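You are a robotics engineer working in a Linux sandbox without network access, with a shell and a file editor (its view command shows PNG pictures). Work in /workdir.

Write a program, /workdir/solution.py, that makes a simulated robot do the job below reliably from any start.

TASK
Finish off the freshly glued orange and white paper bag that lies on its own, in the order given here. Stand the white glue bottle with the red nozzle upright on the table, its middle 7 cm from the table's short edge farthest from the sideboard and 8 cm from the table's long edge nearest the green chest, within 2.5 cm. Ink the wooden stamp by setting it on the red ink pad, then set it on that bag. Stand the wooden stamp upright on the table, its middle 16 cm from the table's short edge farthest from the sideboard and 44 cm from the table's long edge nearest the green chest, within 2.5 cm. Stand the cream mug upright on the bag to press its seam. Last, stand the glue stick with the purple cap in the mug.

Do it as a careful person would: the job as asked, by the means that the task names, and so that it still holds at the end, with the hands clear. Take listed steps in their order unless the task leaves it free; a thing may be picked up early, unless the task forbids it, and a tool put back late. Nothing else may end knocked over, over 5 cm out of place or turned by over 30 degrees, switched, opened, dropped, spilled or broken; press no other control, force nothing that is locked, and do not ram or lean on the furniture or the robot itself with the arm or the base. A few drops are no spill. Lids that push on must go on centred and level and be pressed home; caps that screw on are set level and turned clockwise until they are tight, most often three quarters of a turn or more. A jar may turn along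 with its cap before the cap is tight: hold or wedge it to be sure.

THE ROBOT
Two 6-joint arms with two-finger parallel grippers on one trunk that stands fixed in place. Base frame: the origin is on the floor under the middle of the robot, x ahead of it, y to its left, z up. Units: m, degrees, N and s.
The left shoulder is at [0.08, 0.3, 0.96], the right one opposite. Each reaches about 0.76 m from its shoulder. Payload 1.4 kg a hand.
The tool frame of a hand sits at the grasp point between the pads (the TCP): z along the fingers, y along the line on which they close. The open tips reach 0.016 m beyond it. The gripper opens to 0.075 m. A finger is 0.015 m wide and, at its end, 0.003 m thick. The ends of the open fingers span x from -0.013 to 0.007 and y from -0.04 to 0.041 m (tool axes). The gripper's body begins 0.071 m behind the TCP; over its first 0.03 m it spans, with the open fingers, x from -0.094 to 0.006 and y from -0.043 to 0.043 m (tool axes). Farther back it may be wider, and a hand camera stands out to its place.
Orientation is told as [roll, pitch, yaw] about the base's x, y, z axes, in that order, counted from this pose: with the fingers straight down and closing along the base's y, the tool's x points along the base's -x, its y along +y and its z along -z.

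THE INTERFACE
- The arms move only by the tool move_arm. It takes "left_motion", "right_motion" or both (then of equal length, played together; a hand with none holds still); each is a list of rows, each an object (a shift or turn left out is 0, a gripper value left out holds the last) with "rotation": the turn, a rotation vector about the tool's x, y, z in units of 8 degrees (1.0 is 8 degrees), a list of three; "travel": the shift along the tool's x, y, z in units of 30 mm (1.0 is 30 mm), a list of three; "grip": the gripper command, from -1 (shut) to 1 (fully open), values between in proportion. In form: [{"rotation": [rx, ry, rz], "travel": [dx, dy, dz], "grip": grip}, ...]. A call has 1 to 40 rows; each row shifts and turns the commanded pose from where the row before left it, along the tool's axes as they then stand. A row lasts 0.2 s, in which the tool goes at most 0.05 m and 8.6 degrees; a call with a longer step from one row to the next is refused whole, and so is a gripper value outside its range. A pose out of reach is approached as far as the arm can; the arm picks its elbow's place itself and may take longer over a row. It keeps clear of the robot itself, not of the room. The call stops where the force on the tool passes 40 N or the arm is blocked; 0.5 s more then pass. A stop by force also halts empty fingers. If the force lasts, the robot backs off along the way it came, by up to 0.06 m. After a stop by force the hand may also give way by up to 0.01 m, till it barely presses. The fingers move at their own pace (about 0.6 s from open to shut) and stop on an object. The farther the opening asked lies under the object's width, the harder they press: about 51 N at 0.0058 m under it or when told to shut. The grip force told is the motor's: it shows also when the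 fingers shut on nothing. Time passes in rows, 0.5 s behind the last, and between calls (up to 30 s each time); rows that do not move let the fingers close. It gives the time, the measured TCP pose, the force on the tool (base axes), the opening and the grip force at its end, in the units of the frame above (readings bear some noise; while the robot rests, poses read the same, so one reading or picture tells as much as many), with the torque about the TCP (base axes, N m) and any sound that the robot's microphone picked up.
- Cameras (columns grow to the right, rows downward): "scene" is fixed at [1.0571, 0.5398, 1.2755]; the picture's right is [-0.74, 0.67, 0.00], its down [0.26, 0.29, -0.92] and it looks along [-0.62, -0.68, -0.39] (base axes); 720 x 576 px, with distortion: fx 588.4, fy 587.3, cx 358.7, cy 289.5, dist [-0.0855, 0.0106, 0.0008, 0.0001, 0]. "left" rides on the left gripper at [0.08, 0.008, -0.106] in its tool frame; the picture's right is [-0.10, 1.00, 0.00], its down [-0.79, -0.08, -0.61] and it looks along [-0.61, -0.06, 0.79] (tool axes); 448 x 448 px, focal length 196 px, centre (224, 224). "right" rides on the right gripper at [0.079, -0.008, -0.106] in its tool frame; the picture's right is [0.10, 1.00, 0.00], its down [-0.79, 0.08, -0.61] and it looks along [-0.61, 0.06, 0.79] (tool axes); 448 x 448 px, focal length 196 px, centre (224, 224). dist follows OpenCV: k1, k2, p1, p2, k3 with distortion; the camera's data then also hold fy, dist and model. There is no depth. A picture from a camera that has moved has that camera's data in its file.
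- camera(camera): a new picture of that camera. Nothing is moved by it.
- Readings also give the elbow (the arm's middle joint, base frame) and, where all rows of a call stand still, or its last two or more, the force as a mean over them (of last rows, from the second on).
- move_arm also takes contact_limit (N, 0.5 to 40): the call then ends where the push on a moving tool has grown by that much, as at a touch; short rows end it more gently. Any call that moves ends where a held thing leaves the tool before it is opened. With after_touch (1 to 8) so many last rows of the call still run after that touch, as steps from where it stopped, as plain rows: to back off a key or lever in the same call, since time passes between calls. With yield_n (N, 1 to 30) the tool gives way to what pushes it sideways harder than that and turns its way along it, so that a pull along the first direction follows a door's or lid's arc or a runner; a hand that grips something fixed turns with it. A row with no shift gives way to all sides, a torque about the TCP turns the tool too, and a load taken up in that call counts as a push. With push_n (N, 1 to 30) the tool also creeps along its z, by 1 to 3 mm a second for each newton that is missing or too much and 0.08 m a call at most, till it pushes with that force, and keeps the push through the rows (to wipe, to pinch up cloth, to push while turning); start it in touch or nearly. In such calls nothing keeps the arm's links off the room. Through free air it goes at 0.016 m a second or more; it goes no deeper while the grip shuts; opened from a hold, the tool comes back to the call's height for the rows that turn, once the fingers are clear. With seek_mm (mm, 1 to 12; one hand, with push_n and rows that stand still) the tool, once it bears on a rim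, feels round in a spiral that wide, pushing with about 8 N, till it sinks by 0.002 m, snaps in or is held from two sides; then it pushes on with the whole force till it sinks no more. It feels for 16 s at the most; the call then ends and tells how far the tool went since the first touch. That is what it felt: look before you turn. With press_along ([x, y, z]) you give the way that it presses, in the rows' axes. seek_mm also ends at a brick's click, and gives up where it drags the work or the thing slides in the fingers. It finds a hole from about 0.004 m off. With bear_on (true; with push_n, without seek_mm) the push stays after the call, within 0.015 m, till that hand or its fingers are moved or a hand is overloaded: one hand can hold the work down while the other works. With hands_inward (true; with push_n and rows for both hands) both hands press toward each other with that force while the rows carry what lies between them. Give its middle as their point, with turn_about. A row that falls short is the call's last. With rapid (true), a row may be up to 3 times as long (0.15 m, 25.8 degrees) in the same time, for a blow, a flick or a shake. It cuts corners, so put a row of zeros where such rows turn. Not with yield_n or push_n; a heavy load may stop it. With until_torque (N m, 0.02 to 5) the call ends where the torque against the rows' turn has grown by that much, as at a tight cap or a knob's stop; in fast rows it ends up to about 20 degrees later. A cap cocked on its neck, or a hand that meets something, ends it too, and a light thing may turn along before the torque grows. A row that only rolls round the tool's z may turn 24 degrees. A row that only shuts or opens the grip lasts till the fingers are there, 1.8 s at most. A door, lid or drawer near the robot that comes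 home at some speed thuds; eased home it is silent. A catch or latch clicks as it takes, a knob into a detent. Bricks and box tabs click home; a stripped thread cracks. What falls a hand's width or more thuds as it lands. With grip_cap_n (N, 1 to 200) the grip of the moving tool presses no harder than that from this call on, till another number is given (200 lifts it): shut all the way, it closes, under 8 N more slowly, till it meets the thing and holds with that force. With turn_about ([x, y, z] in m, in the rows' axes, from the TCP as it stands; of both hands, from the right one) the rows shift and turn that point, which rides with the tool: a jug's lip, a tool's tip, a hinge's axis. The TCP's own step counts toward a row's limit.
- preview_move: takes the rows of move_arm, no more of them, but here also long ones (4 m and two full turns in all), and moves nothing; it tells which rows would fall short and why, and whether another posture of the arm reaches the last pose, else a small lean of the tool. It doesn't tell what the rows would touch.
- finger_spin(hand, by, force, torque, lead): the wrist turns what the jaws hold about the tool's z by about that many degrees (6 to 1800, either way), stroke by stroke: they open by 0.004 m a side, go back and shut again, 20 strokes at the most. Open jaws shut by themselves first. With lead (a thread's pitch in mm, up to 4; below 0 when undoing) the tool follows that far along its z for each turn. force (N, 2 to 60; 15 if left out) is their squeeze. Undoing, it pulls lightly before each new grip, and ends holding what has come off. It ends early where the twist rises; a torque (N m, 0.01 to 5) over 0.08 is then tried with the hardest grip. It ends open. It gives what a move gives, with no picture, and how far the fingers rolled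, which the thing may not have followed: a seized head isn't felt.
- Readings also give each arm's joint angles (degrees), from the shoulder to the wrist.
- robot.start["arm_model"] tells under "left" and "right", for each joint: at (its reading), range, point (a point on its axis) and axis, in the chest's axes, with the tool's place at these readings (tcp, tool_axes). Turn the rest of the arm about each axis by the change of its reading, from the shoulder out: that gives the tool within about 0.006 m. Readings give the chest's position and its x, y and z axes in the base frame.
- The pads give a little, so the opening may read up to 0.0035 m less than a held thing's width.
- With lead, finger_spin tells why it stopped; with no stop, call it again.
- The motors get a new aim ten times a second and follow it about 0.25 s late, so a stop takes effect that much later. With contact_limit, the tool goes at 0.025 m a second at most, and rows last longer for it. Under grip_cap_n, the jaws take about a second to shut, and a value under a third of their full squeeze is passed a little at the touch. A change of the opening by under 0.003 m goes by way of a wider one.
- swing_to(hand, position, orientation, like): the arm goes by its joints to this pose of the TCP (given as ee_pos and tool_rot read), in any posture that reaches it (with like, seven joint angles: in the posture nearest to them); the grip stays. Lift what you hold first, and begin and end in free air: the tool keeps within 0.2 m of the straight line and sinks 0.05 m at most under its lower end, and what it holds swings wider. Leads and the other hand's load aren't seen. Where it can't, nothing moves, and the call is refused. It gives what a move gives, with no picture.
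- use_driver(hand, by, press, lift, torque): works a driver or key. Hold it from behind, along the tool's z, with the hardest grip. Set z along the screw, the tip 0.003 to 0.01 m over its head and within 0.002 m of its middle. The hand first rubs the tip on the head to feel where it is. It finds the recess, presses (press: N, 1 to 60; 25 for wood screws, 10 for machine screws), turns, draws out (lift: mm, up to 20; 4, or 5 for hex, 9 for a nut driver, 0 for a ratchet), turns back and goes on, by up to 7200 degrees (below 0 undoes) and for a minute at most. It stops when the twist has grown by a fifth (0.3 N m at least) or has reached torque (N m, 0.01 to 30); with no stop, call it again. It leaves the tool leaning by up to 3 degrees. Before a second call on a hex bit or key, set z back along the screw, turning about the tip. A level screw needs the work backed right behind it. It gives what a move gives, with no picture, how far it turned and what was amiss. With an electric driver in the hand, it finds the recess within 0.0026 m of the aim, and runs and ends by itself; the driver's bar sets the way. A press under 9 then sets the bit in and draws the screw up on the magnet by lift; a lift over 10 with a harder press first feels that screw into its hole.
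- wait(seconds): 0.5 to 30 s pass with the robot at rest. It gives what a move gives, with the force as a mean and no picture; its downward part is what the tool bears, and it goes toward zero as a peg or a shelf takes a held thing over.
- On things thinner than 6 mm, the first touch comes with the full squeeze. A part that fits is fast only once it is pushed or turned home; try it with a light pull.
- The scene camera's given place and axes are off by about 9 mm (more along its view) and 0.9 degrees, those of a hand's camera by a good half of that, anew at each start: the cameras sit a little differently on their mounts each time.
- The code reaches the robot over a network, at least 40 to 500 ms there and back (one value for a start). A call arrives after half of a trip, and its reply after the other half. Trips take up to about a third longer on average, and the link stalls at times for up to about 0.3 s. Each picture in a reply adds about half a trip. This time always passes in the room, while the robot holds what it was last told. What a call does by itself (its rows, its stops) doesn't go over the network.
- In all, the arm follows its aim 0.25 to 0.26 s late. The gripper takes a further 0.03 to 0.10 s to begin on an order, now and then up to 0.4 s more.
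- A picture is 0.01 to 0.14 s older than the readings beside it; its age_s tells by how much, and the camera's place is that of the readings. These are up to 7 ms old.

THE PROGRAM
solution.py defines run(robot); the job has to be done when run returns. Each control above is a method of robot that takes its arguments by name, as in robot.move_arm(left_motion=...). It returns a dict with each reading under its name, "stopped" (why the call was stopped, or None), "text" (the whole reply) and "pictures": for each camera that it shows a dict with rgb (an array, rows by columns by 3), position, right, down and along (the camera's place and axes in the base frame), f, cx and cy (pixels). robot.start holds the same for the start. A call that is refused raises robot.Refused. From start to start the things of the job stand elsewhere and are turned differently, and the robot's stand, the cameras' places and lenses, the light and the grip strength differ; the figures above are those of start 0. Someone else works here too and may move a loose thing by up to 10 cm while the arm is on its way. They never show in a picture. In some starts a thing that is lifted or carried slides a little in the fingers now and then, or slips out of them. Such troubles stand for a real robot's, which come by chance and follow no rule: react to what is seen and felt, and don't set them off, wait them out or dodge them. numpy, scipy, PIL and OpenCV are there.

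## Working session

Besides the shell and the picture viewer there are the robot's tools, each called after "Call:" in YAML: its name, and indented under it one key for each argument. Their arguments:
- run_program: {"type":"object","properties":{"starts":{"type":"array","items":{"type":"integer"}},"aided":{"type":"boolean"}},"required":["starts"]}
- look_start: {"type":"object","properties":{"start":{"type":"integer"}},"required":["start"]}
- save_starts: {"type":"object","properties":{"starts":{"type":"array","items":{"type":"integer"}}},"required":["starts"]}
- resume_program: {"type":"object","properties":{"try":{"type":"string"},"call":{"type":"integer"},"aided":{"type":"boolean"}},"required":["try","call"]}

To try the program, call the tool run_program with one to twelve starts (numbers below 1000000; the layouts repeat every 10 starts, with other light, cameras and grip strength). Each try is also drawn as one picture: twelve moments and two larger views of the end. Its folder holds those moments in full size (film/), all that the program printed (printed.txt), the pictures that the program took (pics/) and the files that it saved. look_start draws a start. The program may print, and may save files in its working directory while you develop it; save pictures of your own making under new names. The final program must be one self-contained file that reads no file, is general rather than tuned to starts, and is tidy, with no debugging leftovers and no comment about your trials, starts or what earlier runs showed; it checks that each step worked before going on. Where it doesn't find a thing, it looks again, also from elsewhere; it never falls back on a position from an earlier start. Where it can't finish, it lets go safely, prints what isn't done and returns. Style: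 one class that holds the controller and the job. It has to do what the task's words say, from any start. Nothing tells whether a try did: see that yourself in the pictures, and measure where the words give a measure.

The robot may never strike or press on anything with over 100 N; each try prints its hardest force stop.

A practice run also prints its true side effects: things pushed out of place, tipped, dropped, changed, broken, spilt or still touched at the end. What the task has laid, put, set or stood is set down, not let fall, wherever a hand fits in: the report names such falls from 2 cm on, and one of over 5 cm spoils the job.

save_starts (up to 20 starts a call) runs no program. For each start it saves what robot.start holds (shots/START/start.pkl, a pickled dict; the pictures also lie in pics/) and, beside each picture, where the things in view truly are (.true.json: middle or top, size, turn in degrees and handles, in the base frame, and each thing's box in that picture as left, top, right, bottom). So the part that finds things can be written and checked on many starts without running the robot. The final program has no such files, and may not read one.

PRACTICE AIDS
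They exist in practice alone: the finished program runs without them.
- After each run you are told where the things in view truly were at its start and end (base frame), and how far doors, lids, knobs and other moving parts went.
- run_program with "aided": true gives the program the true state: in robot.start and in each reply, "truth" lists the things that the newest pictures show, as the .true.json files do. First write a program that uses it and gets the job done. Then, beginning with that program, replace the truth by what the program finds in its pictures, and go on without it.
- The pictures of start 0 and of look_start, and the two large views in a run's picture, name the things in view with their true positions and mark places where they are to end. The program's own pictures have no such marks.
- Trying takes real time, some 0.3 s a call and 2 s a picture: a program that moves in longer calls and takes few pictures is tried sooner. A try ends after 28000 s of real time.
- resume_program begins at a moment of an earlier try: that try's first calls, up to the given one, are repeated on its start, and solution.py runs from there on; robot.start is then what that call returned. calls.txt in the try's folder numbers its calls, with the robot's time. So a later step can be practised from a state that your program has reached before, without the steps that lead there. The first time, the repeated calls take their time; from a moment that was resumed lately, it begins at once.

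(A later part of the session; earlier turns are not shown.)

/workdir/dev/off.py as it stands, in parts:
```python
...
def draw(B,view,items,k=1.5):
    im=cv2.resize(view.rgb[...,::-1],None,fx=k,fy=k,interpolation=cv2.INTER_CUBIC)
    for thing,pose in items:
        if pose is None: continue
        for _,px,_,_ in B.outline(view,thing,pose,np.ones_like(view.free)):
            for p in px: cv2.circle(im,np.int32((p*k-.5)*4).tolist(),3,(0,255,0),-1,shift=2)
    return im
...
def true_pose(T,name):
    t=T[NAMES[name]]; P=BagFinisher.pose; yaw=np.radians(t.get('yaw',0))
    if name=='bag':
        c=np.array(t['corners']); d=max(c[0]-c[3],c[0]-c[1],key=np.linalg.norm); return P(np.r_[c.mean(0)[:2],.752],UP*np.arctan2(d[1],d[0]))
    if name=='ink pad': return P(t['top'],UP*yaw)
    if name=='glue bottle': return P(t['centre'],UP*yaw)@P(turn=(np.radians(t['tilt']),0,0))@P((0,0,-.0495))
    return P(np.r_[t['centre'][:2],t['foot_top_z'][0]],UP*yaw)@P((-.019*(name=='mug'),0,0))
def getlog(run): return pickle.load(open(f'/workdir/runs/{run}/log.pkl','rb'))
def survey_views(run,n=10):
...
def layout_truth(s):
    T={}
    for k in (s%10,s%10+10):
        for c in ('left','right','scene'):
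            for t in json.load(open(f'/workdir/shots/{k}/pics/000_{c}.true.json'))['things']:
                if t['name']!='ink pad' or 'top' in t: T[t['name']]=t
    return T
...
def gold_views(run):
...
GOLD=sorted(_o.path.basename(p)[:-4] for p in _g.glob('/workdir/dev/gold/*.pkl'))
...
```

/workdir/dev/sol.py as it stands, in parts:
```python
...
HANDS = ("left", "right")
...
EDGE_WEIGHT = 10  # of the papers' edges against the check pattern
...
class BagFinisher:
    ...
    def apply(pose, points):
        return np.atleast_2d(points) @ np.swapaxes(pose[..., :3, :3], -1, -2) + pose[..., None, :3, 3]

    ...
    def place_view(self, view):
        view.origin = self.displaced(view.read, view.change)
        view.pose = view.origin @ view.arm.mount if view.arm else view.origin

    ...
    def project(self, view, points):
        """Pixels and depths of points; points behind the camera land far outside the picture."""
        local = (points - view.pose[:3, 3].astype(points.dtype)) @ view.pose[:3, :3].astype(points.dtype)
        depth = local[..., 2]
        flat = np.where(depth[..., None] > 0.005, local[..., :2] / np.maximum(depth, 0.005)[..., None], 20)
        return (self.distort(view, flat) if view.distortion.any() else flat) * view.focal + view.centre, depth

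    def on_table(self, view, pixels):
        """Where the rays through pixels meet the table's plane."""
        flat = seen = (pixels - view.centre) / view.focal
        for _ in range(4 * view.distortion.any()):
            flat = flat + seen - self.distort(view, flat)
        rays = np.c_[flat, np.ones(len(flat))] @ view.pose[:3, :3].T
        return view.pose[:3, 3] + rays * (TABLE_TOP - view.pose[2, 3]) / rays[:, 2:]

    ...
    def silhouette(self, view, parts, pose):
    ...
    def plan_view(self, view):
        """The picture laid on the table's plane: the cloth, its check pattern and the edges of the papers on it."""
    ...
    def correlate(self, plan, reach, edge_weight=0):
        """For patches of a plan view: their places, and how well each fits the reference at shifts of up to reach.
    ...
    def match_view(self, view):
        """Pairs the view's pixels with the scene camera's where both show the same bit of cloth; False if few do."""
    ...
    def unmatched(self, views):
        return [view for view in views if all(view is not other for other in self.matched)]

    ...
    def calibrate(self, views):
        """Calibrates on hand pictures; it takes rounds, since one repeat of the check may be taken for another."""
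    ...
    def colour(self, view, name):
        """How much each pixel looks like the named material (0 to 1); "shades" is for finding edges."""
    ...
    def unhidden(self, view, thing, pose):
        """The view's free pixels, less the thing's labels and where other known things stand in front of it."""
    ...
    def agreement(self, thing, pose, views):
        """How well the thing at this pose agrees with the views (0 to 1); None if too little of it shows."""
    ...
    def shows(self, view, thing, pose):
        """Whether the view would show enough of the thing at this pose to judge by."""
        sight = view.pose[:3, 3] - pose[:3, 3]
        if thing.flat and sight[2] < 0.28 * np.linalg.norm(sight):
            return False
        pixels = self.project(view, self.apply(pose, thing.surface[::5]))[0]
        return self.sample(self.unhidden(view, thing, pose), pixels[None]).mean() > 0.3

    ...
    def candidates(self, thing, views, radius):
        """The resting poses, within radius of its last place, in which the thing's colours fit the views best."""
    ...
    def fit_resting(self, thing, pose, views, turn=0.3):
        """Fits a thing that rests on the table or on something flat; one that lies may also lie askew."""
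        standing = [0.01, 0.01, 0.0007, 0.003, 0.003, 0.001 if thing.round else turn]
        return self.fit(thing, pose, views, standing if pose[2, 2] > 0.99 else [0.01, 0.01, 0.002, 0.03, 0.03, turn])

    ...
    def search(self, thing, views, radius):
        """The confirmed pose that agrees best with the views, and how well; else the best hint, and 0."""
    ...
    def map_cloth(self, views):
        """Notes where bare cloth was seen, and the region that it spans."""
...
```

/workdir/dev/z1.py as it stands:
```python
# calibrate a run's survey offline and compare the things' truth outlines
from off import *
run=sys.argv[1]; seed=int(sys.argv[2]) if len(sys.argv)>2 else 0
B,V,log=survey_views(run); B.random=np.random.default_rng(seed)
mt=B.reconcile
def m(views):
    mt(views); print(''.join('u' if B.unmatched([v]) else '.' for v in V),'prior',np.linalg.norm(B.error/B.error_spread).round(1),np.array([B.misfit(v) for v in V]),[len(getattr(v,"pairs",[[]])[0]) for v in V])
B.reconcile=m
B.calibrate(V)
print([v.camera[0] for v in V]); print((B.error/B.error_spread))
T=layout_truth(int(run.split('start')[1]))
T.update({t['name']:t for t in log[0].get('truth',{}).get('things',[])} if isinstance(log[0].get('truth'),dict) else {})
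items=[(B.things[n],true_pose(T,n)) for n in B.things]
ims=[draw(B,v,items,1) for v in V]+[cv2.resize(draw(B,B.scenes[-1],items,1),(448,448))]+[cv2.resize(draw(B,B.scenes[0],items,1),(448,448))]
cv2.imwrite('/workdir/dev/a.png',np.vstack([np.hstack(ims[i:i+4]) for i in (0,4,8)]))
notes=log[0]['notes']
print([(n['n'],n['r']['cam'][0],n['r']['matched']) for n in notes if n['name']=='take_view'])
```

```bash
cd /workdir; export OMP_NUM_THREADS=1 OPENBLAS_NUM_THREADS=1; cat > dev/z2.py <<'E'
from off import *
run=sys.argv[1]
B,V,log=survey_views(run); B.calibrate(V); views=V+B.scenes[-1:]; B.map_cloth(views)
T=layout_truth(int(run.split('start')[1])); th=B.things['mug']; tp=true_pose(T,'mug')
print('gains',B.gains)
p,q=B.fit_resting(th,tp,views); print('from truth',q,(p-tp)[:3,3]*1000)
ims=[]
np.set_printoptions(precision=2)
for v in views+B.scenes[:1]:
    a=B.agreement(th,p,[v]); free=B.unhidden(v,th,p); area=B.silhouette(v,th.parts,p)*free
    if area.sum()>50:
        sh=B.colour(v,'shades')[area>0]/(1,2,2)
        print(v.camera,B.shows(v,th,p),a and round(a,2),'cream',round((area*B.colour(v,'cream')).sum()/area.sum(),2),'light/red/yellow',np.percentile(sh,[10,50,90],axis=0).T.tolist().__repr__()[:0],*np.percentile(sh,[10,50,90],axis=0).T)
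        c=B.project(v,B.apply(p,th.middle))[0][0].astype(int); 
        im=np.pad(draw(B,v,[(th,p)],1),((70,70),(70,70),(0,0)))[c[1]:c[1]+140,c[0]:c[0]+140]; m=np.pad(np.uint8(255*B.colour(v,'cream')),70)[c[1]:c[1]+140,c[0]:c[0]+140]
        ims.append(cv2.resize(np.vstack([im,np.dstack([m]*3)]),None,fx=1.6,fy=1.6))
cv2.imwrite('/workdir/dev/a.png',np.hstack(ims))
for c in B.candidates(th,views,1): 
    pp,qq=B.fit_resting(th,c,views); print('cand',c[:3,3],c[2,2],qq,pp[:3,3])
print(B.search(th,views,1)); print(tp[:3,3])
notes=log[0]['notes']
for n in notes:
    if n['name']=='search' and n['thing']=='mug': print(n['n'],n['r'][0][:3,3],n['r'][0][2,2],n['r'][1])
E
timeout 300 python dev/z2.py 017_start7621
```

```text
gains {'scene': array([1.1, 1. , 0.9]), 'left': array([1.1, 1. , 0.9]), 'right': array([1., 1., 1.])}
from truth 0.7982832875984335 [ 7.7 -6.8  1. ]
left True 0.92 cream 0.98 light/red/yellow  [4.61 4.99 5.13] [0.09 0.12 0.15] [0.15 0.23 0.26]
right False 0.79 cream 0.86 light/red/yellow  [4.51 4.87 5.19] [0.05 0.09 0.12] [0.07 0.19 0.26]
left True 0.86 cream 0.96 light/red/yellow  [4.83 5.19 5.46] [0.07 0.1  0.15] [0.13 0.24 0.29]
right True 0.9 cream 0.94 light/red/yellow  [4.48 5.05 5.36] [0.06 0.08 0.16] [0.13 0.19 0.26]
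right True 0.8 cream 0.94 light/red/yellow  [4.75 5.1  5.4 ] [0.07 0.08 0.13] [0.13 0.19 0.29]
scene True 0.54 cream 0.74 light/red/yellow  [3.85 4.69 5.04] [0.03 0.09 0.16] [0.05 0.21 0.26]
scene True 0.81 cream 0.98 light/red/yellow  [4.75 5.08 5.19] [0.08 0.1  0.14] [0.18 0.23 0.27]
cand [1.   0.68 0.79] 1.6653345369377346e-16 0.402532699344914 [0.99 0.67 0.79]
cand [1.02 0.58 0.79] 1.942890293094024e-16 0.4192386987908717 [1.03 0.59 0.79]
cand [1.05 0.62 0.79] 1.9428902930940235e-16 0.1499441025657577 [1.05 0.62 0.79]
cand [0.68 0.26 0.75] 0.9999999999999999 0.7449023596392141 [0.69 0.25 0.75]
cand [0.68 0.2  0.79] 1.9428902930940237e-16 0.27433588230001227 [0.69 0.2  0.79]
(array([[ 0.78,  0.63,  0.  ,  0.69],
       [-0.63,  0.78,  0.  ,  0.25],
       [-0.  , -0.  ,  1.  ,  0.75],
       [ 0.  ,  0.  ,  0.  ,  1.  ]]), np.float64(0.7449023596392141))
[0.68 0.26 0.75]
24 [0.69 0.25 0.75] 0.9999976701133113 0.5561964584865403
27 [1.04 0.59 0.79] 0.004925004253534314 0
30 [0.92 0.42 0.79] -0.0008798214626579389 0
33 [0.92 0.42 0.79] -0.0025277659748483205 0
36 [1.07 0.59 0.79] -0.0010167399340321331 0
37 [0.97 0.52 0.79] -0.000914440345276078 0
40 [0.96 0.57 0.79] 0.0003500476281012014 0
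43 [1.01 0.45 0.79] -0.00135405898492884 0
46 [0.99 0.56 0.79] -0.004496746031122675 0
50 [0.81 0.31 0.79] -0.005877287579415393 0
```

```bash
cd /workdir; export OMP_NUM_THREADS=1 OPENBLAS_NUM_THREADS=1; grep -n "random" dev/p1.py dev/p4.py; for s in 1 2 3 4 5 6; do timeout 300 python dev/z1.py 017_start7621 $s | grep prior; echo; done
```

```text
dev/p4.py:240:        eyes = eye + 0.03 * self.random.normal(size=(1500, 3))
dev/p4.py:242:        right = np.cross(sight, self.random.normal(size=eyes.shape))
.u.....u.. prior 3.1 [0.7 0.  0.8 0.9 0.4 0.3 0.6 0.  0.8 0.9] [94, 0, 175, 141, 10, 32, 13, 0, 31, 36]
.u.u...u.. prior 8.4 [0.4 0.  1.3 0.  3.4 2.9 0.6 0.  1.1 0.9] [90, 0, 170, 141, 14, 35, 14, 0, 33, 36]
.u.....u.. prior 3.1 [0.7 0.  0.8 0.9 0.3 0.3 0.6 0.  0.7 0.9] [94, 0, 173, 138, 10, 33, 13, 0, 30, 36]

.u.....u.. prior 3.2 [0.7 0.  0.8 0.9 0.4 0.4 0.6 0.  0.8 0.9] [93, 0, 174, 140, 9, 33, 14, 0, 29, 35]
.u.....u.. prior 10.1 [1.8 0.  4.1 7.3 3.4 2.3 0.6 0.  1.4 1.5] [101, 0, 178, 95, 12, 38, 16, 0, 29, 37]
.u.u...u.. prior 8.3 [0.4 0.  1.3 0.  3.4 2.8 0.6 0.  0.9 0.9] [92, 0, 168, 95, 13, 35, 14, 0, 32, 35]
.u.....u.. prior 3.2 [0.7 0.  0.8 0.9 0.4 0.4 0.6 0.  0.7 0.9] [93, 0, 173, 140, 10, 33, 13, 0, 30, 35]

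.u.....u.. prior 3.2 [0.7 0.  0.8 0.9 0.4 0.4 0.6 0.  0.7 0.9] [95, 0, 174, 138, 10, 32, 13, 0, 30, 35]
.u.u...u.. prior 8.4 [0.4 0.  1.3 0.  3.4 2.9 0.5 0.  1.1 1. ] [90, 0, 170, 142, 13, 35, 14, 0, 32, 36]
.u.....u.. prior 3.1 [0.7 0.  0.8 0.9 0.3 0.4 0.6 0.  0.7 1. ] [93, 0, 174, 140, 9, 33, 13, 0, 30, 36]

.u.....u.. prior 3.1 [0.7 0.  0.8 0.8 0.3 0.4 0.6 0.  0.8 1. ] [97, 0, 175, 141, 10, 33, 14, 0, 32, 36]
.u.u...u.. prior 8.3 [0.4 0.  1.3 0.  3.4 2.9 0.5 0.  1.1 0.9] [90, 0, 170, 140, 13, 35, 14, 0, 33, 36]

.u.....u.. prior 3.2 [0.7 0.  0.8 0.8 0.4 0.4 0.6 0.  0.8 1. ] [94, 0, 176, 141, 9, 33, 14, 0, 30, 36]
.u.....u.. prior 10.2 [1.8 0.  4.2 7.5 3.5 2.4 0.6 0.  1.5 1.4] [101, 0, 179, 95, 13, 38, 16, 0, 29, 36]
.u.u...u.. prior 8.4 [0.4 0.  1.3 0.  3.4 2.9 0.5 0.  1.  0.9] [90, 0, 168, 95, 13, 35, 14, 0, 32, 35]
.u.....u.. prior 3.1 [0.7 0.  0.9 0.9 0.4 0.4 0.6 0.  0.7 0.9] [94, 0, 174, 140, 10, 33, 13, 0, 30, 35]

.u.....u.. prior 3.1 [0.8 0.  0.8 0.8 0.4 0.4 0.6 0.  0.8 1. ] [95, 0, 174, 141, 9, 33, 13, 0, 30, 36]
.u.u...u.. prior 8.3 [0.4 0.  1.3 0.  3.4 2.9 0.5 0.  1.  0.9] [89, 0, 169, 140, 13, 35, 14, 0, 32, 35]
.u.....u.. prior 3.2 [0.7 0.  0.8 0.9 0.4 0.4 0.6 0.  0.7 0.9] [94, 0, 174, 139, 10, 33, 13, 0, 30, 35]
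```

```bash
cd /workdir; cat dev/p4.py; sed -n 135,240p dev/p1.py
```

```text
    # ------------------------------------------------------------------ planning

    def line(self, start, end, step=0.012, turn=0.1):
        """Evenly spaced poses after start, up to end."""
        change = self.difference(end, start)
        count = int(max(np.linalg.norm(change[:3]) / step, np.linalg.norm(change[3:]) / turn)) + 1
        shares = np.arange(1, count + 1)[:, None] / count
        turns = self.pose(turn=shares * change[3:])[:, :3, :3]
        return self.pose(start[:3, 3] + shares * change[:3], axes=turns @ start[:3, :3])

    def swing(self, arm, start, end):
        """The poses after start, up to end, through which the tool goes if all joints turn evenly."""
        first, last = self.solve(arm, np.array([start, end]))[0]
        count = int(np.abs(last - first).max() / 0.05) + 2
        return np.concatenate([self.chain(arm, np.linspace(first, last, count + 1)[1:-1])[2], [end]])

    def obstacles(self, *spared):
        """A search tree of points on all that stands on the table, except the spared things."""
        points = [self.apply(thing.pose, thing.surface) for thing in self.things.values()
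                  if thing.pose is not None and not thing.held and thing.name not in spared]
        return cKDTree(np.concatenate(points + [self.clutter, BEAM]))

    @staticmethod
    def distance(tree, points):
        return np.minimum(tree.query(points, distance_upper_bound=0.09)[0], 0.09)

    def clearance(self, arm, poses, opening, obstacles, thing=None, places=None, give=0):
        """How far hand and forearm keep from the table, the beam, the obstacles and the thing at its places."""
        centres, radii = self.arm_spheres(arm, poses, opening)
        beam = np.linalg.norm(centres - np.clip(centres, *BEAM), axis=-1)
        gaps = np.minimum(np.minimum(centres[..., 2] - TABLE_TOP, beam), self.distance(obstacles, centres))
        if thing:
            gaps = np.minimum(gaps, self.distance(thing.tree, self.apply(np.linalg.inv(places), centres)) + give)
        return (gaps - radii).min(-1)

    def risk(self, arm, poses, clearance, least_slack=0.035):
        """The cost of tool poses that come near an obstacle or the arm's limits; infinite if they touch."""
        slack = self.solve(arm, poses)[1]
        cost = 2.5 * np.exp(-np.maximum(clearance, 0) / 0.005) + 2 * np.exp(-np.maximum(slack, 0) / 0.1)
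        return np.where((clearance > 0) & (slack > least_slack), cost, np.inf)

    def access(self, arm, poses, opening, obstacles, thing, places, give=0):
        """For tool poses at a thing: the cost of getting the open hand in or out, and the shift that frees it."""
        cost, shifts = np.full(len(poses), np.inf), np.zeros((len(poses), 3))
        places = np.broadcast_to(places, poses.shape)

        def risk(chosen, shift):
            dip = DIP * np.linalg.norm(poses[chosen, :2, 3] - arm.base[:2], axis=1, keepdims=True)
            tools = self.shifted(poses[chosen], shift - np.minimum(dip, shift * UP))
            return self.risk(arm, tools, self.clearance(arm, tools, opening, obstacles, thing, places[chosen], give))

        chosen = np.flatnonzero(self.solve(arm, poses)[1] > 0.035)
        if not len(chosen):
            return cost, shifts
        inmost = risk(chosen, 0)
        chosen, inmost = chosen[np.isfinite(inmost)], inmost[np.isfinite(inmost)]
        for upward in (0.3, 0, 1, 9):
            if not len(chosen):
                break
            way = upward * UP - poses[chosen, :3, 2]
            way *= STANDOFF / np.linalg.norm(way, axis=1, keepdims=True)
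            worst = np.max([inmost] + [risk(chosen, share * way) for share in (0.15, 0.35, 0.6, 1)], 0)
            total = (inmost + worst) / 2
            better = total < cost[chosen] - 0.05
            cost[chosen[better]], shifts[chosen[better]] = total[better], way[better]
            chosen, inmost = chosen[cost[chosen] > inmost + 0.1], inmost[cost[chosen] > inmost + 0.1]
        return cost, shifts

    def grasps(self, thing, hold):
        """Tool poses in the thing's frame that pinch it at this hold with level jaws, and their costs."""
        up = thing.pose[2, :3]
        first = np.arctan2(up[1], up[0]) if hold.step < np.pi / 2 and up[2] < 0.9 else hold.first
        azimuth, lean, back = (grid.ravel() for grid in np.meshgrid(
            first + np.arange(0, 2 * np.pi - 0.01, hold.step), np.radians(hold.leans), hold.backs))
        jaws = np.c_[-np.sin(azimuth), np.cos(azimuth), 0 * azimuth]
        fingers = np.sin(lean)[:, None] * np.cross(jaws, UP) - np.cos(lean)[:, None] * UP
        points = hold.height * UP + hold.radius * jaws - back[:, None] * fingers
        grasps = np.concatenate([self.pose(points, axes=np.stack([np.cross(side, fingers), side, fingers], -1))
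                                 for side in (jaws, -jaws)[:1 + (hold.radius > 0)]])
        grasps = grasps @ self.pose((-PAD_MIDDLE, 0, 0))
        costs = np.resize(hold.cost + 40 * back + 0.8 * np.minimum(lean ** 2, 1), len(grasps))
        usable = (np.abs(grasps[:, :3, 1] @ up) < 0.22) & (grasps[:, :3, 2] @ up < -0.3)
        return grasps[usable], costs[usable]

    def picks(self, thing):
        """The ways to pick the thing up where it is, cheapest first."""
        obstacles, found = self.obstacles(thing.name), []
        for hold in thing.holds:
            grasps, costs = self.grasps(thing, hold)
            tools = thing.pose @ grasps
            for failed in self.failed_grasps:
                costs = costs + 0.5 * np.exp(-(((tools - failed) / (0.3, 0.3, 0.3, 0.02)) ** 2).sum((1, 2)))
            for arm in self.arms.values():
                access, shifts = self.access(arm, tools, hold.opening, obstacles, thing, thing.pose)
                found += [Record(thing=thing, arm=arm, hold=hold, grasp=grasps[i], tool=tools[i], shift=shifts[i],
                                 cost=costs[i] + access[i], aside=None) for i in np.flatnonzero(np.isfinite(access))]
        return sorted(found, key=lambda pick: pick.cost)

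    def load_clearance(self, thing, places, obstacles):
        """How far the thing at these places keeps from the obstacles."""
        points = thing.surface[::len(thing.surface) // 300 + 1]
        return self.distance(obstacles, self.apply(places, points)).min(-1) - 0.003

    def placings(self, thing, arm, hold, grasp, start, goal):
        """The ways to set the thing down with this grasp, cheapest first; it is picked up at start."""
        tools, opening = goal.poses @ grasp, hold.width + goal.release
        hand = self.hand_spheres(opening)
        gap = (self.distance(thing.tree, self.apply(grasp, hand[:, :3])) - hand[:, 3]).min()
        give = max(0.003 - gap, 0) * thing.held  # what is already in the hand does not collide with it
        costs, shifts = self.access(arm, tools, opening, goal.obstacles, thing, goal.poses, give)
        joints = self.solve(arm, tools)[0] - self.solve(arm, start @ grasp)[0]
        costs += goal.costs + 0.08 * np.linalg.norm(joints, axis=1) + 0.5 * (1 + tools[:, 2, 2])
        return [Record(pose=goal.poses[i], shift=shifts[i], cost=costs[i], release=goal.release)
                for i in np.argsort(costs) if np.isfinite(costs[i])]

    def route(self, arm, start, end, opening, thing=None, grasp=None):
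        """A free path of tool poses from start to end, kept low if it carries a thing; None if there is none."""
        obstacles, best = self.obstacles(*[thing.name] if thing else []), (np.inf, None)
        across = np.cross(UP, end[:3, 3] - start[:3, 3])
        across /= np.linalg.norm(across) + 1e-9
        bulges = [aside * across for aside in (0, 0.05, -0.05, 0.11, -0.11)] + [0.035 * UP]
        for rise, bulge in itertools.product((0, 0.03, 0.07, 0.12), bulges):
            detour = 8 * (rise + bulge[2]) + 3 * np.linalg.norm(bulge[:2])
            for by_joints in (False, True):
                if detour + 0.2 * by_joints >= best[0]:
                    continue
                stops = [start, self.shifted(start, rise * UP), self.shifted(end, rise * UP), end]
                across_path = self.swing(arm, *stops[1:3]) if by_joints else self.line(*stops[1:3])
                bow = np.sin(np.linspace(0, np.pi, len(across_path) + 1)[1:, None]) * bulge
                path = np.concatenate([self.line(*stops[:2]), self.shifted(across_path, bow), self.line(*stops[2:])])
                angles = self.solve(arm, np.concatenate([[start], path]))[0]
                if np.abs(np.diff(angles, axis=0)).max() > 0.35:
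                    continue
                gaps = self.clearance(arm, path, opening, obstacles)
                if thing:
                    places = path @ np.linalg.inv(grasp)
                    lowest = self.apply(places, thing.surface[::7])[..., 2].min(-1)
                    gaps = np.min([gaps, self.load_clearance(thing, places, obstacles), lowest - TABLE_TOP], 0)
                ends = np.minimum(*(np.linalg.norm(path[:, :3, 3] - pose[:3, 3], axis=1) for pose in (start, end)))
                risks = self.risk(arm, path, gaps * np.interp(ends, (0.02, 0.06), (0.6, 0.3)), -0.01)
                risks = np.where(ends > 0.005, risks, 0)
                cost = detour + 0.2 * by_joints + 0.6 * risks.max() + risks.mean()
                if cost < best[0]:
                    best = cost, path
        return best[1]

    def carry_route(self, thing, arm, grasp, start, end, goal):
        """The path from the tool pose start to the pose over the thing's place end."""
        return self.route(arm, start, self.shifted(end @ grasp, goal.hover * UP), thing.holds[0].width, thing, grasp)

    def plan(self, thing, goal):
        """The cheapest pick that lets the same hand set the thing on the goal, or None."""
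        options = []
        for pick in self.picks(thing) if len(goal.poses) else []:
            if len(options) >= 5 and pick.cost + 0.4 > sorted(option[0] for option in options)[0]:
                break
            options += [(pick.cost + placing.cost, pick, placing)
                        for placing in self.placings(thing, pick.arm, pick.hold, pick.grasp, thing.pose, goal)[:2]]
        for cost, pick, placing in sorted(options, key=lambda option: option[0])[:40]:
            lifted = self.shifted(pick.tool, LIFT * UP)
            if self.carry_route(thing, pick.arm, pick.grasp, lifted, placing.pose, goal) is not None:
                pick.cost, pick.placing = cost, placing
                return pick
        return None

    def make_goal(self, thing, point, turns=None, costs=0, support=None, rest=0, looks=(0.02,), release=0.03):
        """Poses that rest the thing with its middle over point, in each of the turns about the vertical.

        looks are the heights at which the thing is held for a look, release is how far the jaws open at the end.
        There are no poses while the support is missing.
        """
        turns = np.radians(np.arange(0, 360, 15)) if turns is None else turns
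        poses = self.pose(turn=turns[:, None] * UP) @ thing.rests[rest]
        if rest:
            poses = self.shifted(poses, -self.apply(poses, thing.middle)[:, 0] * (1, 1, 0))
        poses = self.shifted(poses, point)
        inward = self.apply(np.linalg.inv(self.table) @ poses, thing.parts[0].corners)[..., :2].min((1, 2))
        room = np.minimum(self.load_clearance(thing, poses, self.obstacles(thing.name, support)), inward - 0.012)
        usable = (room > 0.001) & (support is None or not self.things[support].missing)
        return Record(poses=poses[usable], costs=(costs + 2 * np.exp(-np.abs(room) / 0.008))[usable], point=point,
                      support=support, looks=looks, hover=max(LIFT, *looks), release=release,
                      obstacles=self.obstacles(thing.name))

    def free_spots(self, thing):
        """Points of bare cloth with room for the thing, the roomiest and handiest first."""
        spots = GRID[::5, ::5].astype(float)
        on_table = self.apply(np.linalg.inv(self.table), spots)[..., :2]
        room = cv2.distanceTransform(np.uint8(self.cloth), cv2.DIST_L2, 5)[::5, ::5] * CELL
        room = np.min([room, self.distance(self.obstacles(thing.name), spots + 0.02 * UP), on_table.min(-1) - 0.01], 0)
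        for name, place in (("glue bottle", BOTTLE_PLACE), ("stamp", STAMP_PLACE)):
            if name != thing.name:
                room = np.minimum(room, np.linalg.norm(on_table - place, axis=-1) - 0.06)
        reach = np.min([np.linalg.norm(spots[..., :2] - arm.base[:2], axis=-1) for arm in self.arms.values()], 0)
        away = np.linalg.norm(spots - self.things["bag"].pose[:3, 3], axis=-1)
        room[away > 0.36] = 0  # farther from the work stand tall things
        merit = np.minimum(room, 0.05) - 0.15 * np.abs(reach - 0.4) - 0.05 * away
        chosen = []
        for spot in spots[room > 0.025][np.argsort(-merit[room > 0.025])]:
            if len(chosen) < 7 and all(np.linalg.norm(spot - other) > 0.05 for other in chosen):
                chosen.append(spot)
        return chosen

    def suppose(self, thing, pose, planner):
        """What the planner gives if the thing is at pose, or is not there at all."""
        actual, thing.pose = thing.pose, pose
        result, thing.pose = planner(), actual
        return result

    def plan_aside(self, thing, onward):
        """A pick that takes the thing to bare cloth, so that the onward planner then finds a way; or None."""
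        if not self.picks(thing):
            return None
        lying = int(np.argmax([abs(rest[2, :3] @ thing.pose[2, :3]) for rest in thing.rests]))
        for rest, spot in itertools.product(sorted({0, lying}), self.free_spots(thing)):
            for turns in np.radians(np.arange(0, 360, 15)).reshape(6 if rest else 1, -1):
                aim = partial(self.make_goal, thing, spot, turns, rest=rest)
                pick = self.plan(thing, aim())
                if pick and self.suppose(thing, pick.placing.pose, onward):
                    pick.aside = aim
                    return pick
        return None

    def plan_next(self, thing, aim):
        """The next pick on the way to the goal: straight there, by way of bare cloth, or of what is in the way."""
        def direct():
            return self.plan(thing, aim())

        def anyhow():
            return direct() or self.plan_aside(thing, direct)

        pick = anyhow()
        others = [other for other in self.things.values() if other is not thing and not (other.flat or other.placed)]
        for other in sorted(others, key=lambda other: np.linalg.norm(other.pose[:3, 3] - thing.pose[:3, 3])):
            if not pick and self.suppose(other, None, anyhow):
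                pick = self.plan_aside(other, anyhow)
        return pick

    def viewpoint(self, arm, target, eye):
        """A reachable tool pose, high over the table, whose camera sees target from near eye; and its cost."""
        eyes = eye + 0.03 * self.random.normal(size=(1500, 3))
        sight = (target - eyes) / np.linalg.norm(target - eyes, axis=1, keepdims=True)
        right = np.cross(sight, self.random.normal(size=eyes.shape))
        right /= np.linalg.norm(right, axis=1, keepdims=True)
        cameras = self.pose(eyes, axes=np.stack([right, np.cross(sight, right), sight], -1))
        tools = cameras @ self.pose(turn=(-0.33, 0, 0)) @ np.linalg.inv(arm.mount)
        angles, slack = self.solve(arm, tools)
        cost = 12 * np.linalg.norm(eyes - eye, axis=1) + 0.25 * np.abs(angles[:, 5]) + 0.5 * (1 + tools[:, 2, 2])
        cost[(slack < 0.15) | (tools[:, 2, 3] < TABLE_TOP + 0.17)] = np.inf
        return tools[cost.argmin()], cost.min()
        bend = elbow + arm.fore * along(slopes[..., 1] + arm.kink)
        wrist = bend + arm.wrist * along(slopes[..., 2])
        hinge = along(slopes[..., 2] + np.pi / 2)
        roll = roll - arm.sense * np.pi / 2
        z = np.cos(roll) * along(slopes[..., 2]) - np.sin(roll) * across
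        x = np.cos(spin) * hinge + np.sin(spin) * np.cross(z, hinge)
        axes = np.stack([x, np.cross(z, x), z], -1)
        points = np.stack([arm.base + 0 * wrist, shoulder, elbow, bend, wrist, wrist], -2)
        directions = np.stack([UP + 0 * z, across, across, across, hinge, z], -2)
        return points, directions, self.pose(wrist + axes @ arm.tcp, axes=axes)

    @staticmethod
    def solve(arm, poses):
        """Joint angles for tool poses, and how far they stay from any limit (below 0: out of reach)."""
        x, z = poses[..., :3, 0], poses[..., :3, 2]
        wrist = poses[..., :3, 3] - poses[..., :3, :3] @ arm.tcp - arm.base
        swing = np.arctan2(wrist[..., 1], wrist[..., 0])
        cos, sin = np.cos(swing), np.sin(swing)
        slope = np.arctan2(z[..., 0] * cos + z[..., 1] * sin, z[..., 2]) % (2 * np.pi)
        roll = np.pi / 2 - arm.sense * np.arcsin(np.clip(z[..., 1] * cos - z[..., 0] * sin, -1, 1))
        hinge = np.stack([np.cos(slope) * cos, np.cos(slope) * sin, -np.sin(slope)], -1)
        spin = arm.sense * np.arctan2((np.cross(hinge, x) * z).sum(-1), (hinge * x).sum(-1))
        out = np.hypot(wrist[..., 0], wrist[..., 1]) - arm.shoulder - arm.wrist * np.sin(slope)
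        height = wrist[..., 2] - arm.wrist * np.cos(slope)
        stretch = (out ** 2 + height ** 2 - arm.upper ** 2 - arm.fore ** 2) / (2 * arm.upper * arm.fore)
        fold = np.arccos(np.clip(stretch, -1, 1))
        lean = np.arctan2(out, height) - np.arctan2(arm.fore * np.sin(fold), arm.upper + arm.fore * np.cos(fold))
        elbow = fold - arm.kink
        angles = np.stack([arm.sense * swing, lean, elbow, slope - lean - elbow, roll, spin], -1)
        slack = np.minimum(angles - arm.limits[:, 0], arm.limits[:, 1] - angles).min(-1)
        return angles, np.minimum(slack, (fold - 0.25) / 2.5)

    def error_effects(self, arm, read):
        """How each of the arm's errors displaces the tool from where it is read (6 x errors)."""
        points, directions, _ = self.chain(arm, self.solve(arm, read)[0])
        twists = np.c_[np.cross(directions, read[:3, 3] - points), directions]
        masses = [(1.4, points[1:3].mean(0)), (1.0, points[2:4].mean(0)), (0.8, points[4]),
                  (0.8, points[4] + 0.07 * directions[5])]
        sag = [twists[joint] * sum(np.cross(place - points[joint], -9.8 * mass * UP) @ directions[joint]
                                   for mass, place in masses[joint - 1:]) for joint in range(1, 5)]
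        return np.c_[twists.T, np.array(sag).T, np.kron(np.eye(2), read[:3, :3])]

    def tool_error(self, arm, read):
        """The calibrated error, with what the last picture showed beyond it if that was taken nearby."""
        place, residual = arm.residual
        nearness = np.exp(-(np.linalg.norm(read[:3, 3] - place) / 0.15) ** 2)
        return self.error_effects(arm, read) @ self.error[arm.errors] + nearness * residual

    def tool(self, arm):
        """Where the tool truly is."""
        read = self.read_pose(arm.hand)
        return self.displaced(read, self.tool_error(arm, read))

    def as_read(self, arm, pose):
        """What the arm reads when its tool truly is at pose."""
        read = pose
        for _ in range(2):
            read = self.displaced(pose, -self.tool_error(arm, read))
        return read

    @staticmethod
    def gripper_parts(opening):
        """The gripper as convex parts in the tool frame; only the fingers' outlines are exact."""
        def finger(side, colour, *sections):
            corners = [(x, side * (opening / 2 + y), z) for z, back, thick, back_thick in sections
                       for x, y in ((0.003, 0), (0.003, thick), (back, 0), (back, back_thick))]
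            return Record(colour=colour, corners=np.array(corners))

        def block(*spans):
            return Record(colour=None, corners=np.array(list(itertools.product(*spans))))

        tip, waist, root = (0.016, -0.002, 0.0028, 0.0025), (-0.04, -0.041, 0.022, 0.008), (-0.062, -0.09, 0.029, 0.02)
        return ([finger(side, "steel", tip, waist) for side in (-1, 1)]
                + [finger(side, None, waist, root) for side in (-1, 1)]
                + [block((0.003, -0.09), (-0.052, 0.052), (-0.056, -0.09)),
                   block((-0.012, -0.07), (-0.03, 0.03), (-0.09, -0.15))])

    @staticmethod
    def hand_spheres(opening):
        """Spheres (x, y, z, radius) in the tool frame that fill the fingers, body and camera."""
        spheres = []
        for z in (0.014, 0.009, 0.004, -0.002, -0.009, -0.017, -0.026, -0.037, -0.05):
            radius = np.interp(-z, (-0.016, 0.05), (0.0015, 0.013))
            back = np.interp(-z, (-0.016, 0, 0.037, 0.05), (-0.006, -0.014, -0.045, -0.08))
            count = int((0.005 - back - 2 * radius) / max(1.4 * radius, 0.004)) + 2
            for x, side in itertools.product(np.linspace(back + radius, 0.005 - radius, count), (-1, 1)):
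                spheres.append((x, side * (opening / 2 + radius), z, radius))
        spheres += [(x, y, -0.074, 0.026) for x in np.linspace(-0.078, -0.012, 4)
                    for y in np.linspace(-0.04, 0.04, 5)]
        spheres += [(-0.044, 0, z, 0.04) for z in (-0.1, -0.125, -0.15, -0.175)]
        spheres += [(x, 0, -0.108, 0.016) for x in (0, 0.02, 0.04, 0.06)]
        return np.array(spheres + [(0.085, 0, -0.109, 0.027), (-0.08, 0, -0.1, 0.032)])

    def arm_spheres(self, arm, poses, opening):
        """Centres (poses x spheres x 3) and radii of spheres that fill the hand and the forearm."""
        hand = self.hand_spheres(opening)
        points, directions, _ = self.chain(arm, self.solve(arm, poses)[0])
        links = np.linspace(points[:, 3], points[:, 2], 6, axis=1)
        motor = points[:, 4:5] - 0.06 * directions[:, 4:5]
        centres = np.concatenate([self.apply(poses, hand[:, :3]), links, motor], 1)
        return centres, np.r_[hand[:, 3], np.full(7, 0.05)]
```

```bash
cd /workdir; cat dev/w1.py; ls dev/gold | sed 's/\..*//' | sort -u | tr '\n' ' '; ls runs | tr '\n' ' '; df -h /workdir | tail -1
```

```text
# golden calibrations of all logged surveys
from off import *
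import glob,os
runs=sorted(os.path.basename(os.path.dirname(p)) for p in glob.glob('/workdir/runs/0*/log.pkl') if os.path.basename(os.path.dirname(p))[:3]>='005')
for run in runs[int(sys.argv[1])::2]:
    if os.path.exists(f'dev/gold/{run}.pkl'): continue
    log=getlog(run); k=next(i for i,e in enumerate(log) if e['call']=='camera' and e['args']['camera']=='scene')
    small=[{a:b for a,b in e.items() if a!='notes'} for e in log[:k+1]]; del log
    pickle.dump(small,open(f'dev/gold/{run}.log','wb'))
    B,V,log=survey_views(run); del log
    B.calibrate(V)
    chi=[round(float(np.linalg.norm((v.change-v.effects@B.error[v.arm.errors])/VIEW_SPREAD)),1) for v in V]
    print(run,len(B.matched),len(V),chi,'prior',round(float(np.linalg.norm(B.error/B.error_spread)),1),flush=True)
    pickle.dump(dict(pairs=[getattr(v,'pairs',None) for v in V],chi=chi,error=B.error,gains=B.gains,mounts={h:a.mount for h,a in B.arms.items()}),open(f'dev/gold/{run}.pkl','wb'))
005_start0 005_start1 005_start11 005_start16 005_start2 005_start3 005_start4 005_start5 005_start8 005_start9 006_start7 007_start100 007_start102 007_start104 007_start108 008_start101 008_start103 008_start105 008_start106 008_start109 008_start110 008_start114 008_start118 009_start102 009_start107 009_start112 009_start117 009_start120 009_start124 009_start128 009_start131 010_start1000 010_start1013 010_start1028 010_start1031 010_start2005 010_start2106 010_start2209 010_start2302 011_start200 011_start201 011_start202 011_start203 011_start205 011_start206 011_start207 011_start208 011_start209 011_start210 011_start214 002_start1 003_start7 004_start16 004_start7 005_start0 005_start1 005_start11 005_start16 005_start2 005_start3 005_start4 005_start5 005_start8 005_start9 006_start7 007_start100 007_start102 007_start104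 007_start108 008_start101 008_start103 008_start105 008_start106 008_start109 008_start110 008_start114 008_start118 009_start102 009_start107 009_start112 009_start117 009_start120 009_start124 009_start128 009_start131 010_start1000 010_start1013 010_start1028 010_start1031 010_start2005 010_start2106 010_start2209 010_start2302 011_start200 011_start201 011_start202 011_start203 011_start204 011_start205 011_start206 011_start207 011_start208 011_start209 011_start210 011_start214 012_start203 012_start204 012_start300 012_start301 012_start302 012_start305 012_start308 012_start309 013_start2104 013_start2203 013_start400 013_start401 013_start402 013_start403 013_start404 013_start405 013_start406 013_start407 013_start408 013_start409 014_start1045 014_start1052 014_start2017 014_start2203 014_start2215 014_start2316 014_start2404 014_start2601 015_start510 015_start511 015_start512 015_start513 015_start514 015_start515 015_start516 015_start517 015_start518 015_start519 016_start7620 016_start7621 016_start7622 016_start7623 016_start7624 016_start7625 016_start7626 016_start7627 016_start7628 016_start7629 017_start7620 017_start7621 017_start7623 017_start7628 /dev/vda        252G   13G   69G  16% /
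```

```bash
cd /workdir; export OMP_NUM_THREADS=1 OPENBLAS_NUM_THREADS=1; cat > dev/z3.py <<'E'
# gold logs for the later runs, each the best of 3 seeds by evidence
from off import *
import glob,os
def evidence(B,V):
    e=[B.correlate(B.plan_view(v),2,EDGE_WEIGHT)[1].max((1,2),initial=-9).sum() for v in V]
    return sum(e)
runs=sorted(os.path.basename(os.path.dirname(p)) for p in glob.glob('/workdir/runs/0*/log.pkl') if os.path.basename(os.path.dirname(p))[:3]>='012')
for run in runs[::-1][int(sys.argv[1])::2]:
    if os.path.exists(f'dev/gold/{run}.pkl'): continue
    log=getlog(run); k=next(i for i,e in enumerate(log) if e['call']=='camera' and e['args']['camera']=='scene')
    small=[{a:b for a,b in e.items() if a!='notes'} for e in log[:k+1]]; del log
    pickle.dump(small,open(f'dev/gold/{run}.log','wb')); pickle.dump({},open(f'dev/gold/{run}.pkl','wb'))
    B,V,_=gold_views(run); states=[]; mt=B.reconcile
    def m(views):
        mt(views); states.append(dict(pairs=[None if B.unmatched([v]) else v.pairs for v in V],error=B.error.copy(),gains=B.gains,mounts={h:a.mount for h,a in B.arms.items()},ev=evidence(B,V),prior=np.linalg.norm(B.error/B.error_spread),n=len(B.matched)))
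    B.reconcile=m; B.calibrate(V)
    best=max(states,key=lambda s:s['ev']-.2*s['prior']**2)
    print(run,*[f"[{s['n']} p{s['prior']:.1f} e{s['ev']:.0f}]" for s in states],flush=True)
    pickle.dump(best,open(f'dev/gold/{run}.pkl','wb'))
E
(timeout 550 python dev/z3.py 0 > /tmp/z0.txt 2>&1 &) ; timeout 550 python dev/z3.py 1 > /tmp/z1.txt 2>&1; sleep 20; cat /tmp/z0.txt /tmp/z1.txt
```

```text
017_start7628 [10 p5.3 e1185] [10 p5.3 e1186]
017_start7621 [8 p3.1 e819] [7 p8.4 e711] [8 p3.2 e818]
014_start2601 [8 p3.8 e581] [8 p3.8 e583]
014_start2316 [10 p3.1 e1382] [10 p3.1 e1382]
014_start2203 [10 p3.8 e1066] [10 p3.7 e1065]
014_start1052 [10 p4.2 e1217] [10 p4.2 e1218]
013_start409 [10 p3.1 e1093] [10 p3.1 e1093]
013_start407 [10 p4.3 e1116] [10 p4.3 e1115]
013_start405 [10 p5.1 e1151] [10 p5.1 e1149]
013_start403 [10 p4.3 e1022] [10 p4.3 e1023]
013_start401 [8 p3.7 e605] [8 p3.7 e608]
013_start2203 [10 p3.8 e1061] [10 p3.7 e1054]
012_start309 [10 p3.3 e1481] [10 p3.3 e1483] [10 p3.3 e1482] [10 p3.3 e1483] [10 p3.3 e1481]
012_start305 [10 p4.9 e1127] [10 p4.9 e1126]
017_start7623 [9 p3.8 e902] [9 p3.8 e900]
017_start7620 [10 p3.6 e1230] [10 p3.6 e1230]
014_start2404 [10 p5.6 e1158] [10 p5.6 e1159]
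014_start2215 [10 p4.4 e1021] [10 p4.4 e1025]
014_start2017 [10 p3.7 e1243] [10 p3.7 e1241]
014_start1045 [10 p4.5 e1327] [10 p4.5 e1327]
013_start408 [10 p4.8 e1254] [10 p4.8 e1253]
013_start406 [10 p3.3 e1174] [10 p3.3 e1174]
013_start404 [10 p5.4 e1065] [10 p5.4 e1064]
013_start402 [10 p4.9 e1155] [10 p4.8 e1151]
013_start400 [10 p3.5 e1252] [10 p3.5 e1251]
013_start2104 [10 p5.2 e1028] [10 p5.2 e1034]
012_start308 [10 p4.3 e1534] [10 p4.3 e1534]
012_start302 [10 p4.7 e1306] [10 p4.7 e1306]
012_start300 [10 p3.7 e1285] [10 p3.7 e1286]
```

```bash
cd /workdir; export OMP_NUM_THREADS=1 OPENBLAS_NUM_THREADS=1; sleep 30; cat /tmp/z0.txt /tmp/z1.txt | wc -l; ls -la dev/gold/*.pkl | awk '$5<100'; cat > dev/z4.py <<'E'
# evidence of right and wrong states: z4.py first step seed stress force
from off import *
seed,stress,force=int(sys.argv[3]),float(sys.argv[4]),int(sys.argv[5]); out=[]
for run in (GOLD[int(sys.argv[1])::int(sys.argv[2])] if len(sys.argv)<7 else sys.argv[6:]):
    k=GOLD.index(run)
    B,V,G=gold_views(run); B.random=np.random.default_rng([seed,k])
    if stress:
        B.error=stress*B.random.normal(size=len(B.error))*B.error_spread
        for v in B.scenes: v.change=B.error[:6].copy(); B.place_view(v)
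    def state():
        return ''.join('-' if p is None else ('.' if np.median(np.linalg.norm(B.on_table(v,p[0])-B.on_table(B.scenes[0],p[1]),axis=1))<.008 else 'X') if not B.unmatched([v]) else 'u' for v,p in zip(V,G['pairs']))
    def ev():
        P=[B.plan_view(v) for v in V]
        return [round(float(sum(B.correlate(p,2,w)[1].max((1,2),initial=-9).sum() for p in P))) for w in (10,40)]
    mt=B.reconcile; hist=[]
    def rec(): hist.append((state(),*ev(),round(float(np.linalg.norm(B.error/B.error_spread)),1)))
    def m(views):
        mt(views); rec()
        if force and len(hist)==2:
            yaw=np.pi/4*(run[-1]=='1')+B.random.integers(4)*np.pi/2; who=[('left',),('right',),HANDS][(k+seed)%3]
            for v in B.matched:
                if v.camera in who: v.change[:2]+=.0394*np.array([np.cos(yaw),np.sin(yaw)]); B.place_view(v)
            B.matched=[v for v in B.matched if B.match_view(v)]; mt(views); rec()
    B.reconcile=m
    B.calibrate(V)
    print(run,hist,flush=True)
E
nohup python dev/z4.py 0 2 1 0.7 1 > /tmp/z40.txt 2>&1 &
nohup python dev/z4.py 1 2 1 0.7 1 > /tmp/z41.txt 2>&1 &
sleep 5; cat dev/t16.py; python dev/rep.py 017_start7620 1 | cut -c1-200 | sed -n 1,70p
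```

```text
29
-rw-r--r-- 1 agent agent     5 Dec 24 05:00 dev/gold/012_start203.pkl
-rw-r--r-- 1 agent agent     5 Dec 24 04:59 dev/gold/012_start301.pkl
from ds import *
import os
# check_load on logged pictures, from the logged grasp and from grasps that are off as after a slide or swing
res={}; rng=np.random.default_rng(0)
for run in sys.argv[1:] or all_runs():
    R=Run(run); B=R.B; B.feel_load=lambda *a,**k:0
    for j,n in enumerate(R.notes):
        if n['name']!='check_load': continue
        tv=[m for m in R.notes[:j] if m['name']=='take_view'][-2:]; h=tv[0]['r']['cam']; G=tv[0]['grasps'][h]; k=n['thing'] or tv[0]['thing']
        if k is None or G is None or n['grasps'][h] is None or k[-5:] not in os.environ.get('K',k): continue
        V=[R.view(m['n']-1) for m in tv]; t=B.things[k]; tr=R.truth(V[1].i)[k][1]
        for nm,x in B.things.items(): x.pose=n['poses'][nm]
        tool=V[0].origin; arm=B.arms[h]; arm.load=t
        for nm,sw,sl in (('same',0,0),('small',rng.uniform(-.25,.25),rng.uniform(0,.012)),('big',rng.uniform(-.7,.7),rng.uniform(0,.025))):
            arm.grasp=np.linalg.inv(B.pose(turn=(0,-sw,0))@np.linalg.inv(tool)@B.shifted(tool,sl*UP)@np.linalg.inv(G)); t0=time.time(); B.check_load(arm,V); P=tool@np.linalg.inv(arm.grasp); q=B.agreement(t,P,V)
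            e=B.apply(P,np.array(MID[k]))[0]-B.apply(R.G,np.array(tr['centre']))[0]; dt=np.degrees(np.arccos(min(P[2,2],1)))-tr['tilt']
            res.setdefault((k,nm),[]).append((np.linalg.norm(e[:2])*1000,abs(e[2])*1000,abs(dt),q or 0,time.time()-t0))
            if abs(dt)>5 or np.linalg.norm(e)>.008: print(run[-3:],n['n'],k,nm,f'{sw:.2f} {sl:.3f} q{q or 0:.2f} {mm(e)} t{dt:.0f}')
np.set_printoptions(precision=2)
for key,x in res.items(): x=np.array(x); print(*key,len(x),'med',np.median(x,0),'max',x.max(0)[:3],'qmin',x[:,3].min().round(2))
20 PLAN glue bottle right c2.1 lean45>45 t1
33 load q0.79 G[ 0 3 53] lean43 roll0 w52.4 | err[-6 -3 0] tilt 88/89 foot0.78
37 load q0.71 G[-2 3 59] lean45 roll3 w52.4 | err[-9 -2 -6] tilt 3/0 foot0.768
45 == glue bottle at its place True off[10 -5]t0 | err[-7 -5 1] tilt 0/0 foot0.75
45 PLAN stamp left c3.7 lean56>56 t1
60 load q0.90 G[-8 0 61] lean55 roll2 w30.1 | err[-2 -7 -1] tilt 1/2 foot0.779
64 load q0.87 G[-8 0 61] lean56 roll2 w30.1 | err[-3 -7 0] tilt 1/1 foot0.779
73 == ink the stamp True off[-3 0]t0 | err[-4 -7 0] tilt 0/0 foot0.764
73 PLAN stamp right c1.2 lean48>48 t1
91 load q0.88 G[ 0 0 57] lean49 roll1 w29.5 | err[-4 -7 0] tilt 2/1 foot0.791
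95 load q0.78 G[ 0 -9 56] lean68 roll-1 w29.5 | err[-5 0 0] tilt 19/1 foot0.769
95 line_up FALSE
96 carry NONE
96 carry NONE
96 carry NONE
96 carry NONE
96 carry NONE
96 carry NONE
96 carry NONE
96 carry NONE
96 carry NONE
96 carry NONE
96 carry NONE
96 carry NONE
96 carry NONE
96 carry NONE
96 carry NONE
96 carry NONE
96 carry NONE
96 carry NONE
96 carry NONE
96 carry NONE
96 carry NONE
96 carry NONE
101 put_aside
102 TRUE MOVE folded bag blank [23 -8 -1] tilt None
103 MISSING bag [.31]
107   search bag 0.96 was [.96] d[23 -8 1]
107 find bag looks4 | err[ 0 -2 2] tilt 0/None foot0
107 == stamp the bag False off[-21 12]t0 | err[-4 -2 -2] tilt 19/0 foot0.751
111 find stamp looks4 | err[-5 -4 1] tilt 0/0 foot0.751
111 REVISED [np.True_, np.False_, False, False, False, False]
111 PLAN stamp right c1.4 lean48>48 t3
124 load q0.79 G[ 0 -1 55] lean48 roll1 w29.1 | err[-5 -2 0] tilt 1/0 foot0.779
130 load q0.89 G[-1 0 55] lean49 roll2 w29.1 | err[-3 -7 0] tilt 1/1 foot0.78
138 == ink the stamp True off[0 2]t0 | err[-4 -7 0] tilt 0/0 foot0.764
138 PLAN stamp right c1.3 lean48>48 t1
153 load q0.88 G[-1 1 57] lean49 roll1 w29.1 | err[-6 -8 -2] tilt 2/0 foot0.802
157 load q0.88 G[-1 1 56] lean49 roll1 w29.1 | err[-4 -4 1] tilt 1/1 foot0.767
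165 == stamp the bag True off[8 5]t0 | err[-4 -6 0] tilt 0/0 foot0.751
165 PLAN stamp right c1.8 lean56>56 t4
178 load q0.86 G[-1 0 54] lean56 roll1 w29.1 | err[-6 -2 0] tilt 1/1 foot0.783
182 load q0.92 G[-1 0 54] lean57 roll2 w29.1 | err[-3 -8 0] tilt 1/0 foot0.769
190 == d the stamp at its place True off[2 5]t0 | err[-3 -9 0] tilt 0/0 foot0.75
190 PLAN mug right c4.1 lean48>48 t3
204 TRUE MOVE ink pad [36 0 -6] tilt 0
204 load q0.92 G[-10 36 82] lean50 roll-3 w8.7 | err[-1 -6 4] tilt 3/1 foot0.783
208 TRUE MOVE ink pad [-36  0  6] tilt None
208 load q0.91 G[-9 36 82] lean42 roll-3 w7.7 | err[-4 -4 3] tilt 7/7 foot0.762
216 == stand the mug on the bag True off[ 5 11]t0 | err[-3 -5 2] tilt 0/0 foot0.75
216 PLAN glue stick right c2.0 lean16>16 t11
231 load q0.78 G[-2 4 84] lean16 roll-0 w23.6 | err[-6 -6 2] tilt 1/1 foot0.784
235 load q0.71 G[-3 4 84] lean16 roll0 w23.6 | err[-4 -5 3] tilt 0/1 foot0.87
238 load q0.72 G[-3 4 84] lean16 roll0 w23.6 | err[-4 -4 2] tilt 1/1 foot0.861
247 == he glue stick in the mug True off[ 0 -1]t0 | err[-6 -6 4] tilt 0/0 foot0.757
255 find glue stick looks6 | err[-4 -6 4] tilt 0/0 foot0.757
   calls 257 real 992
```

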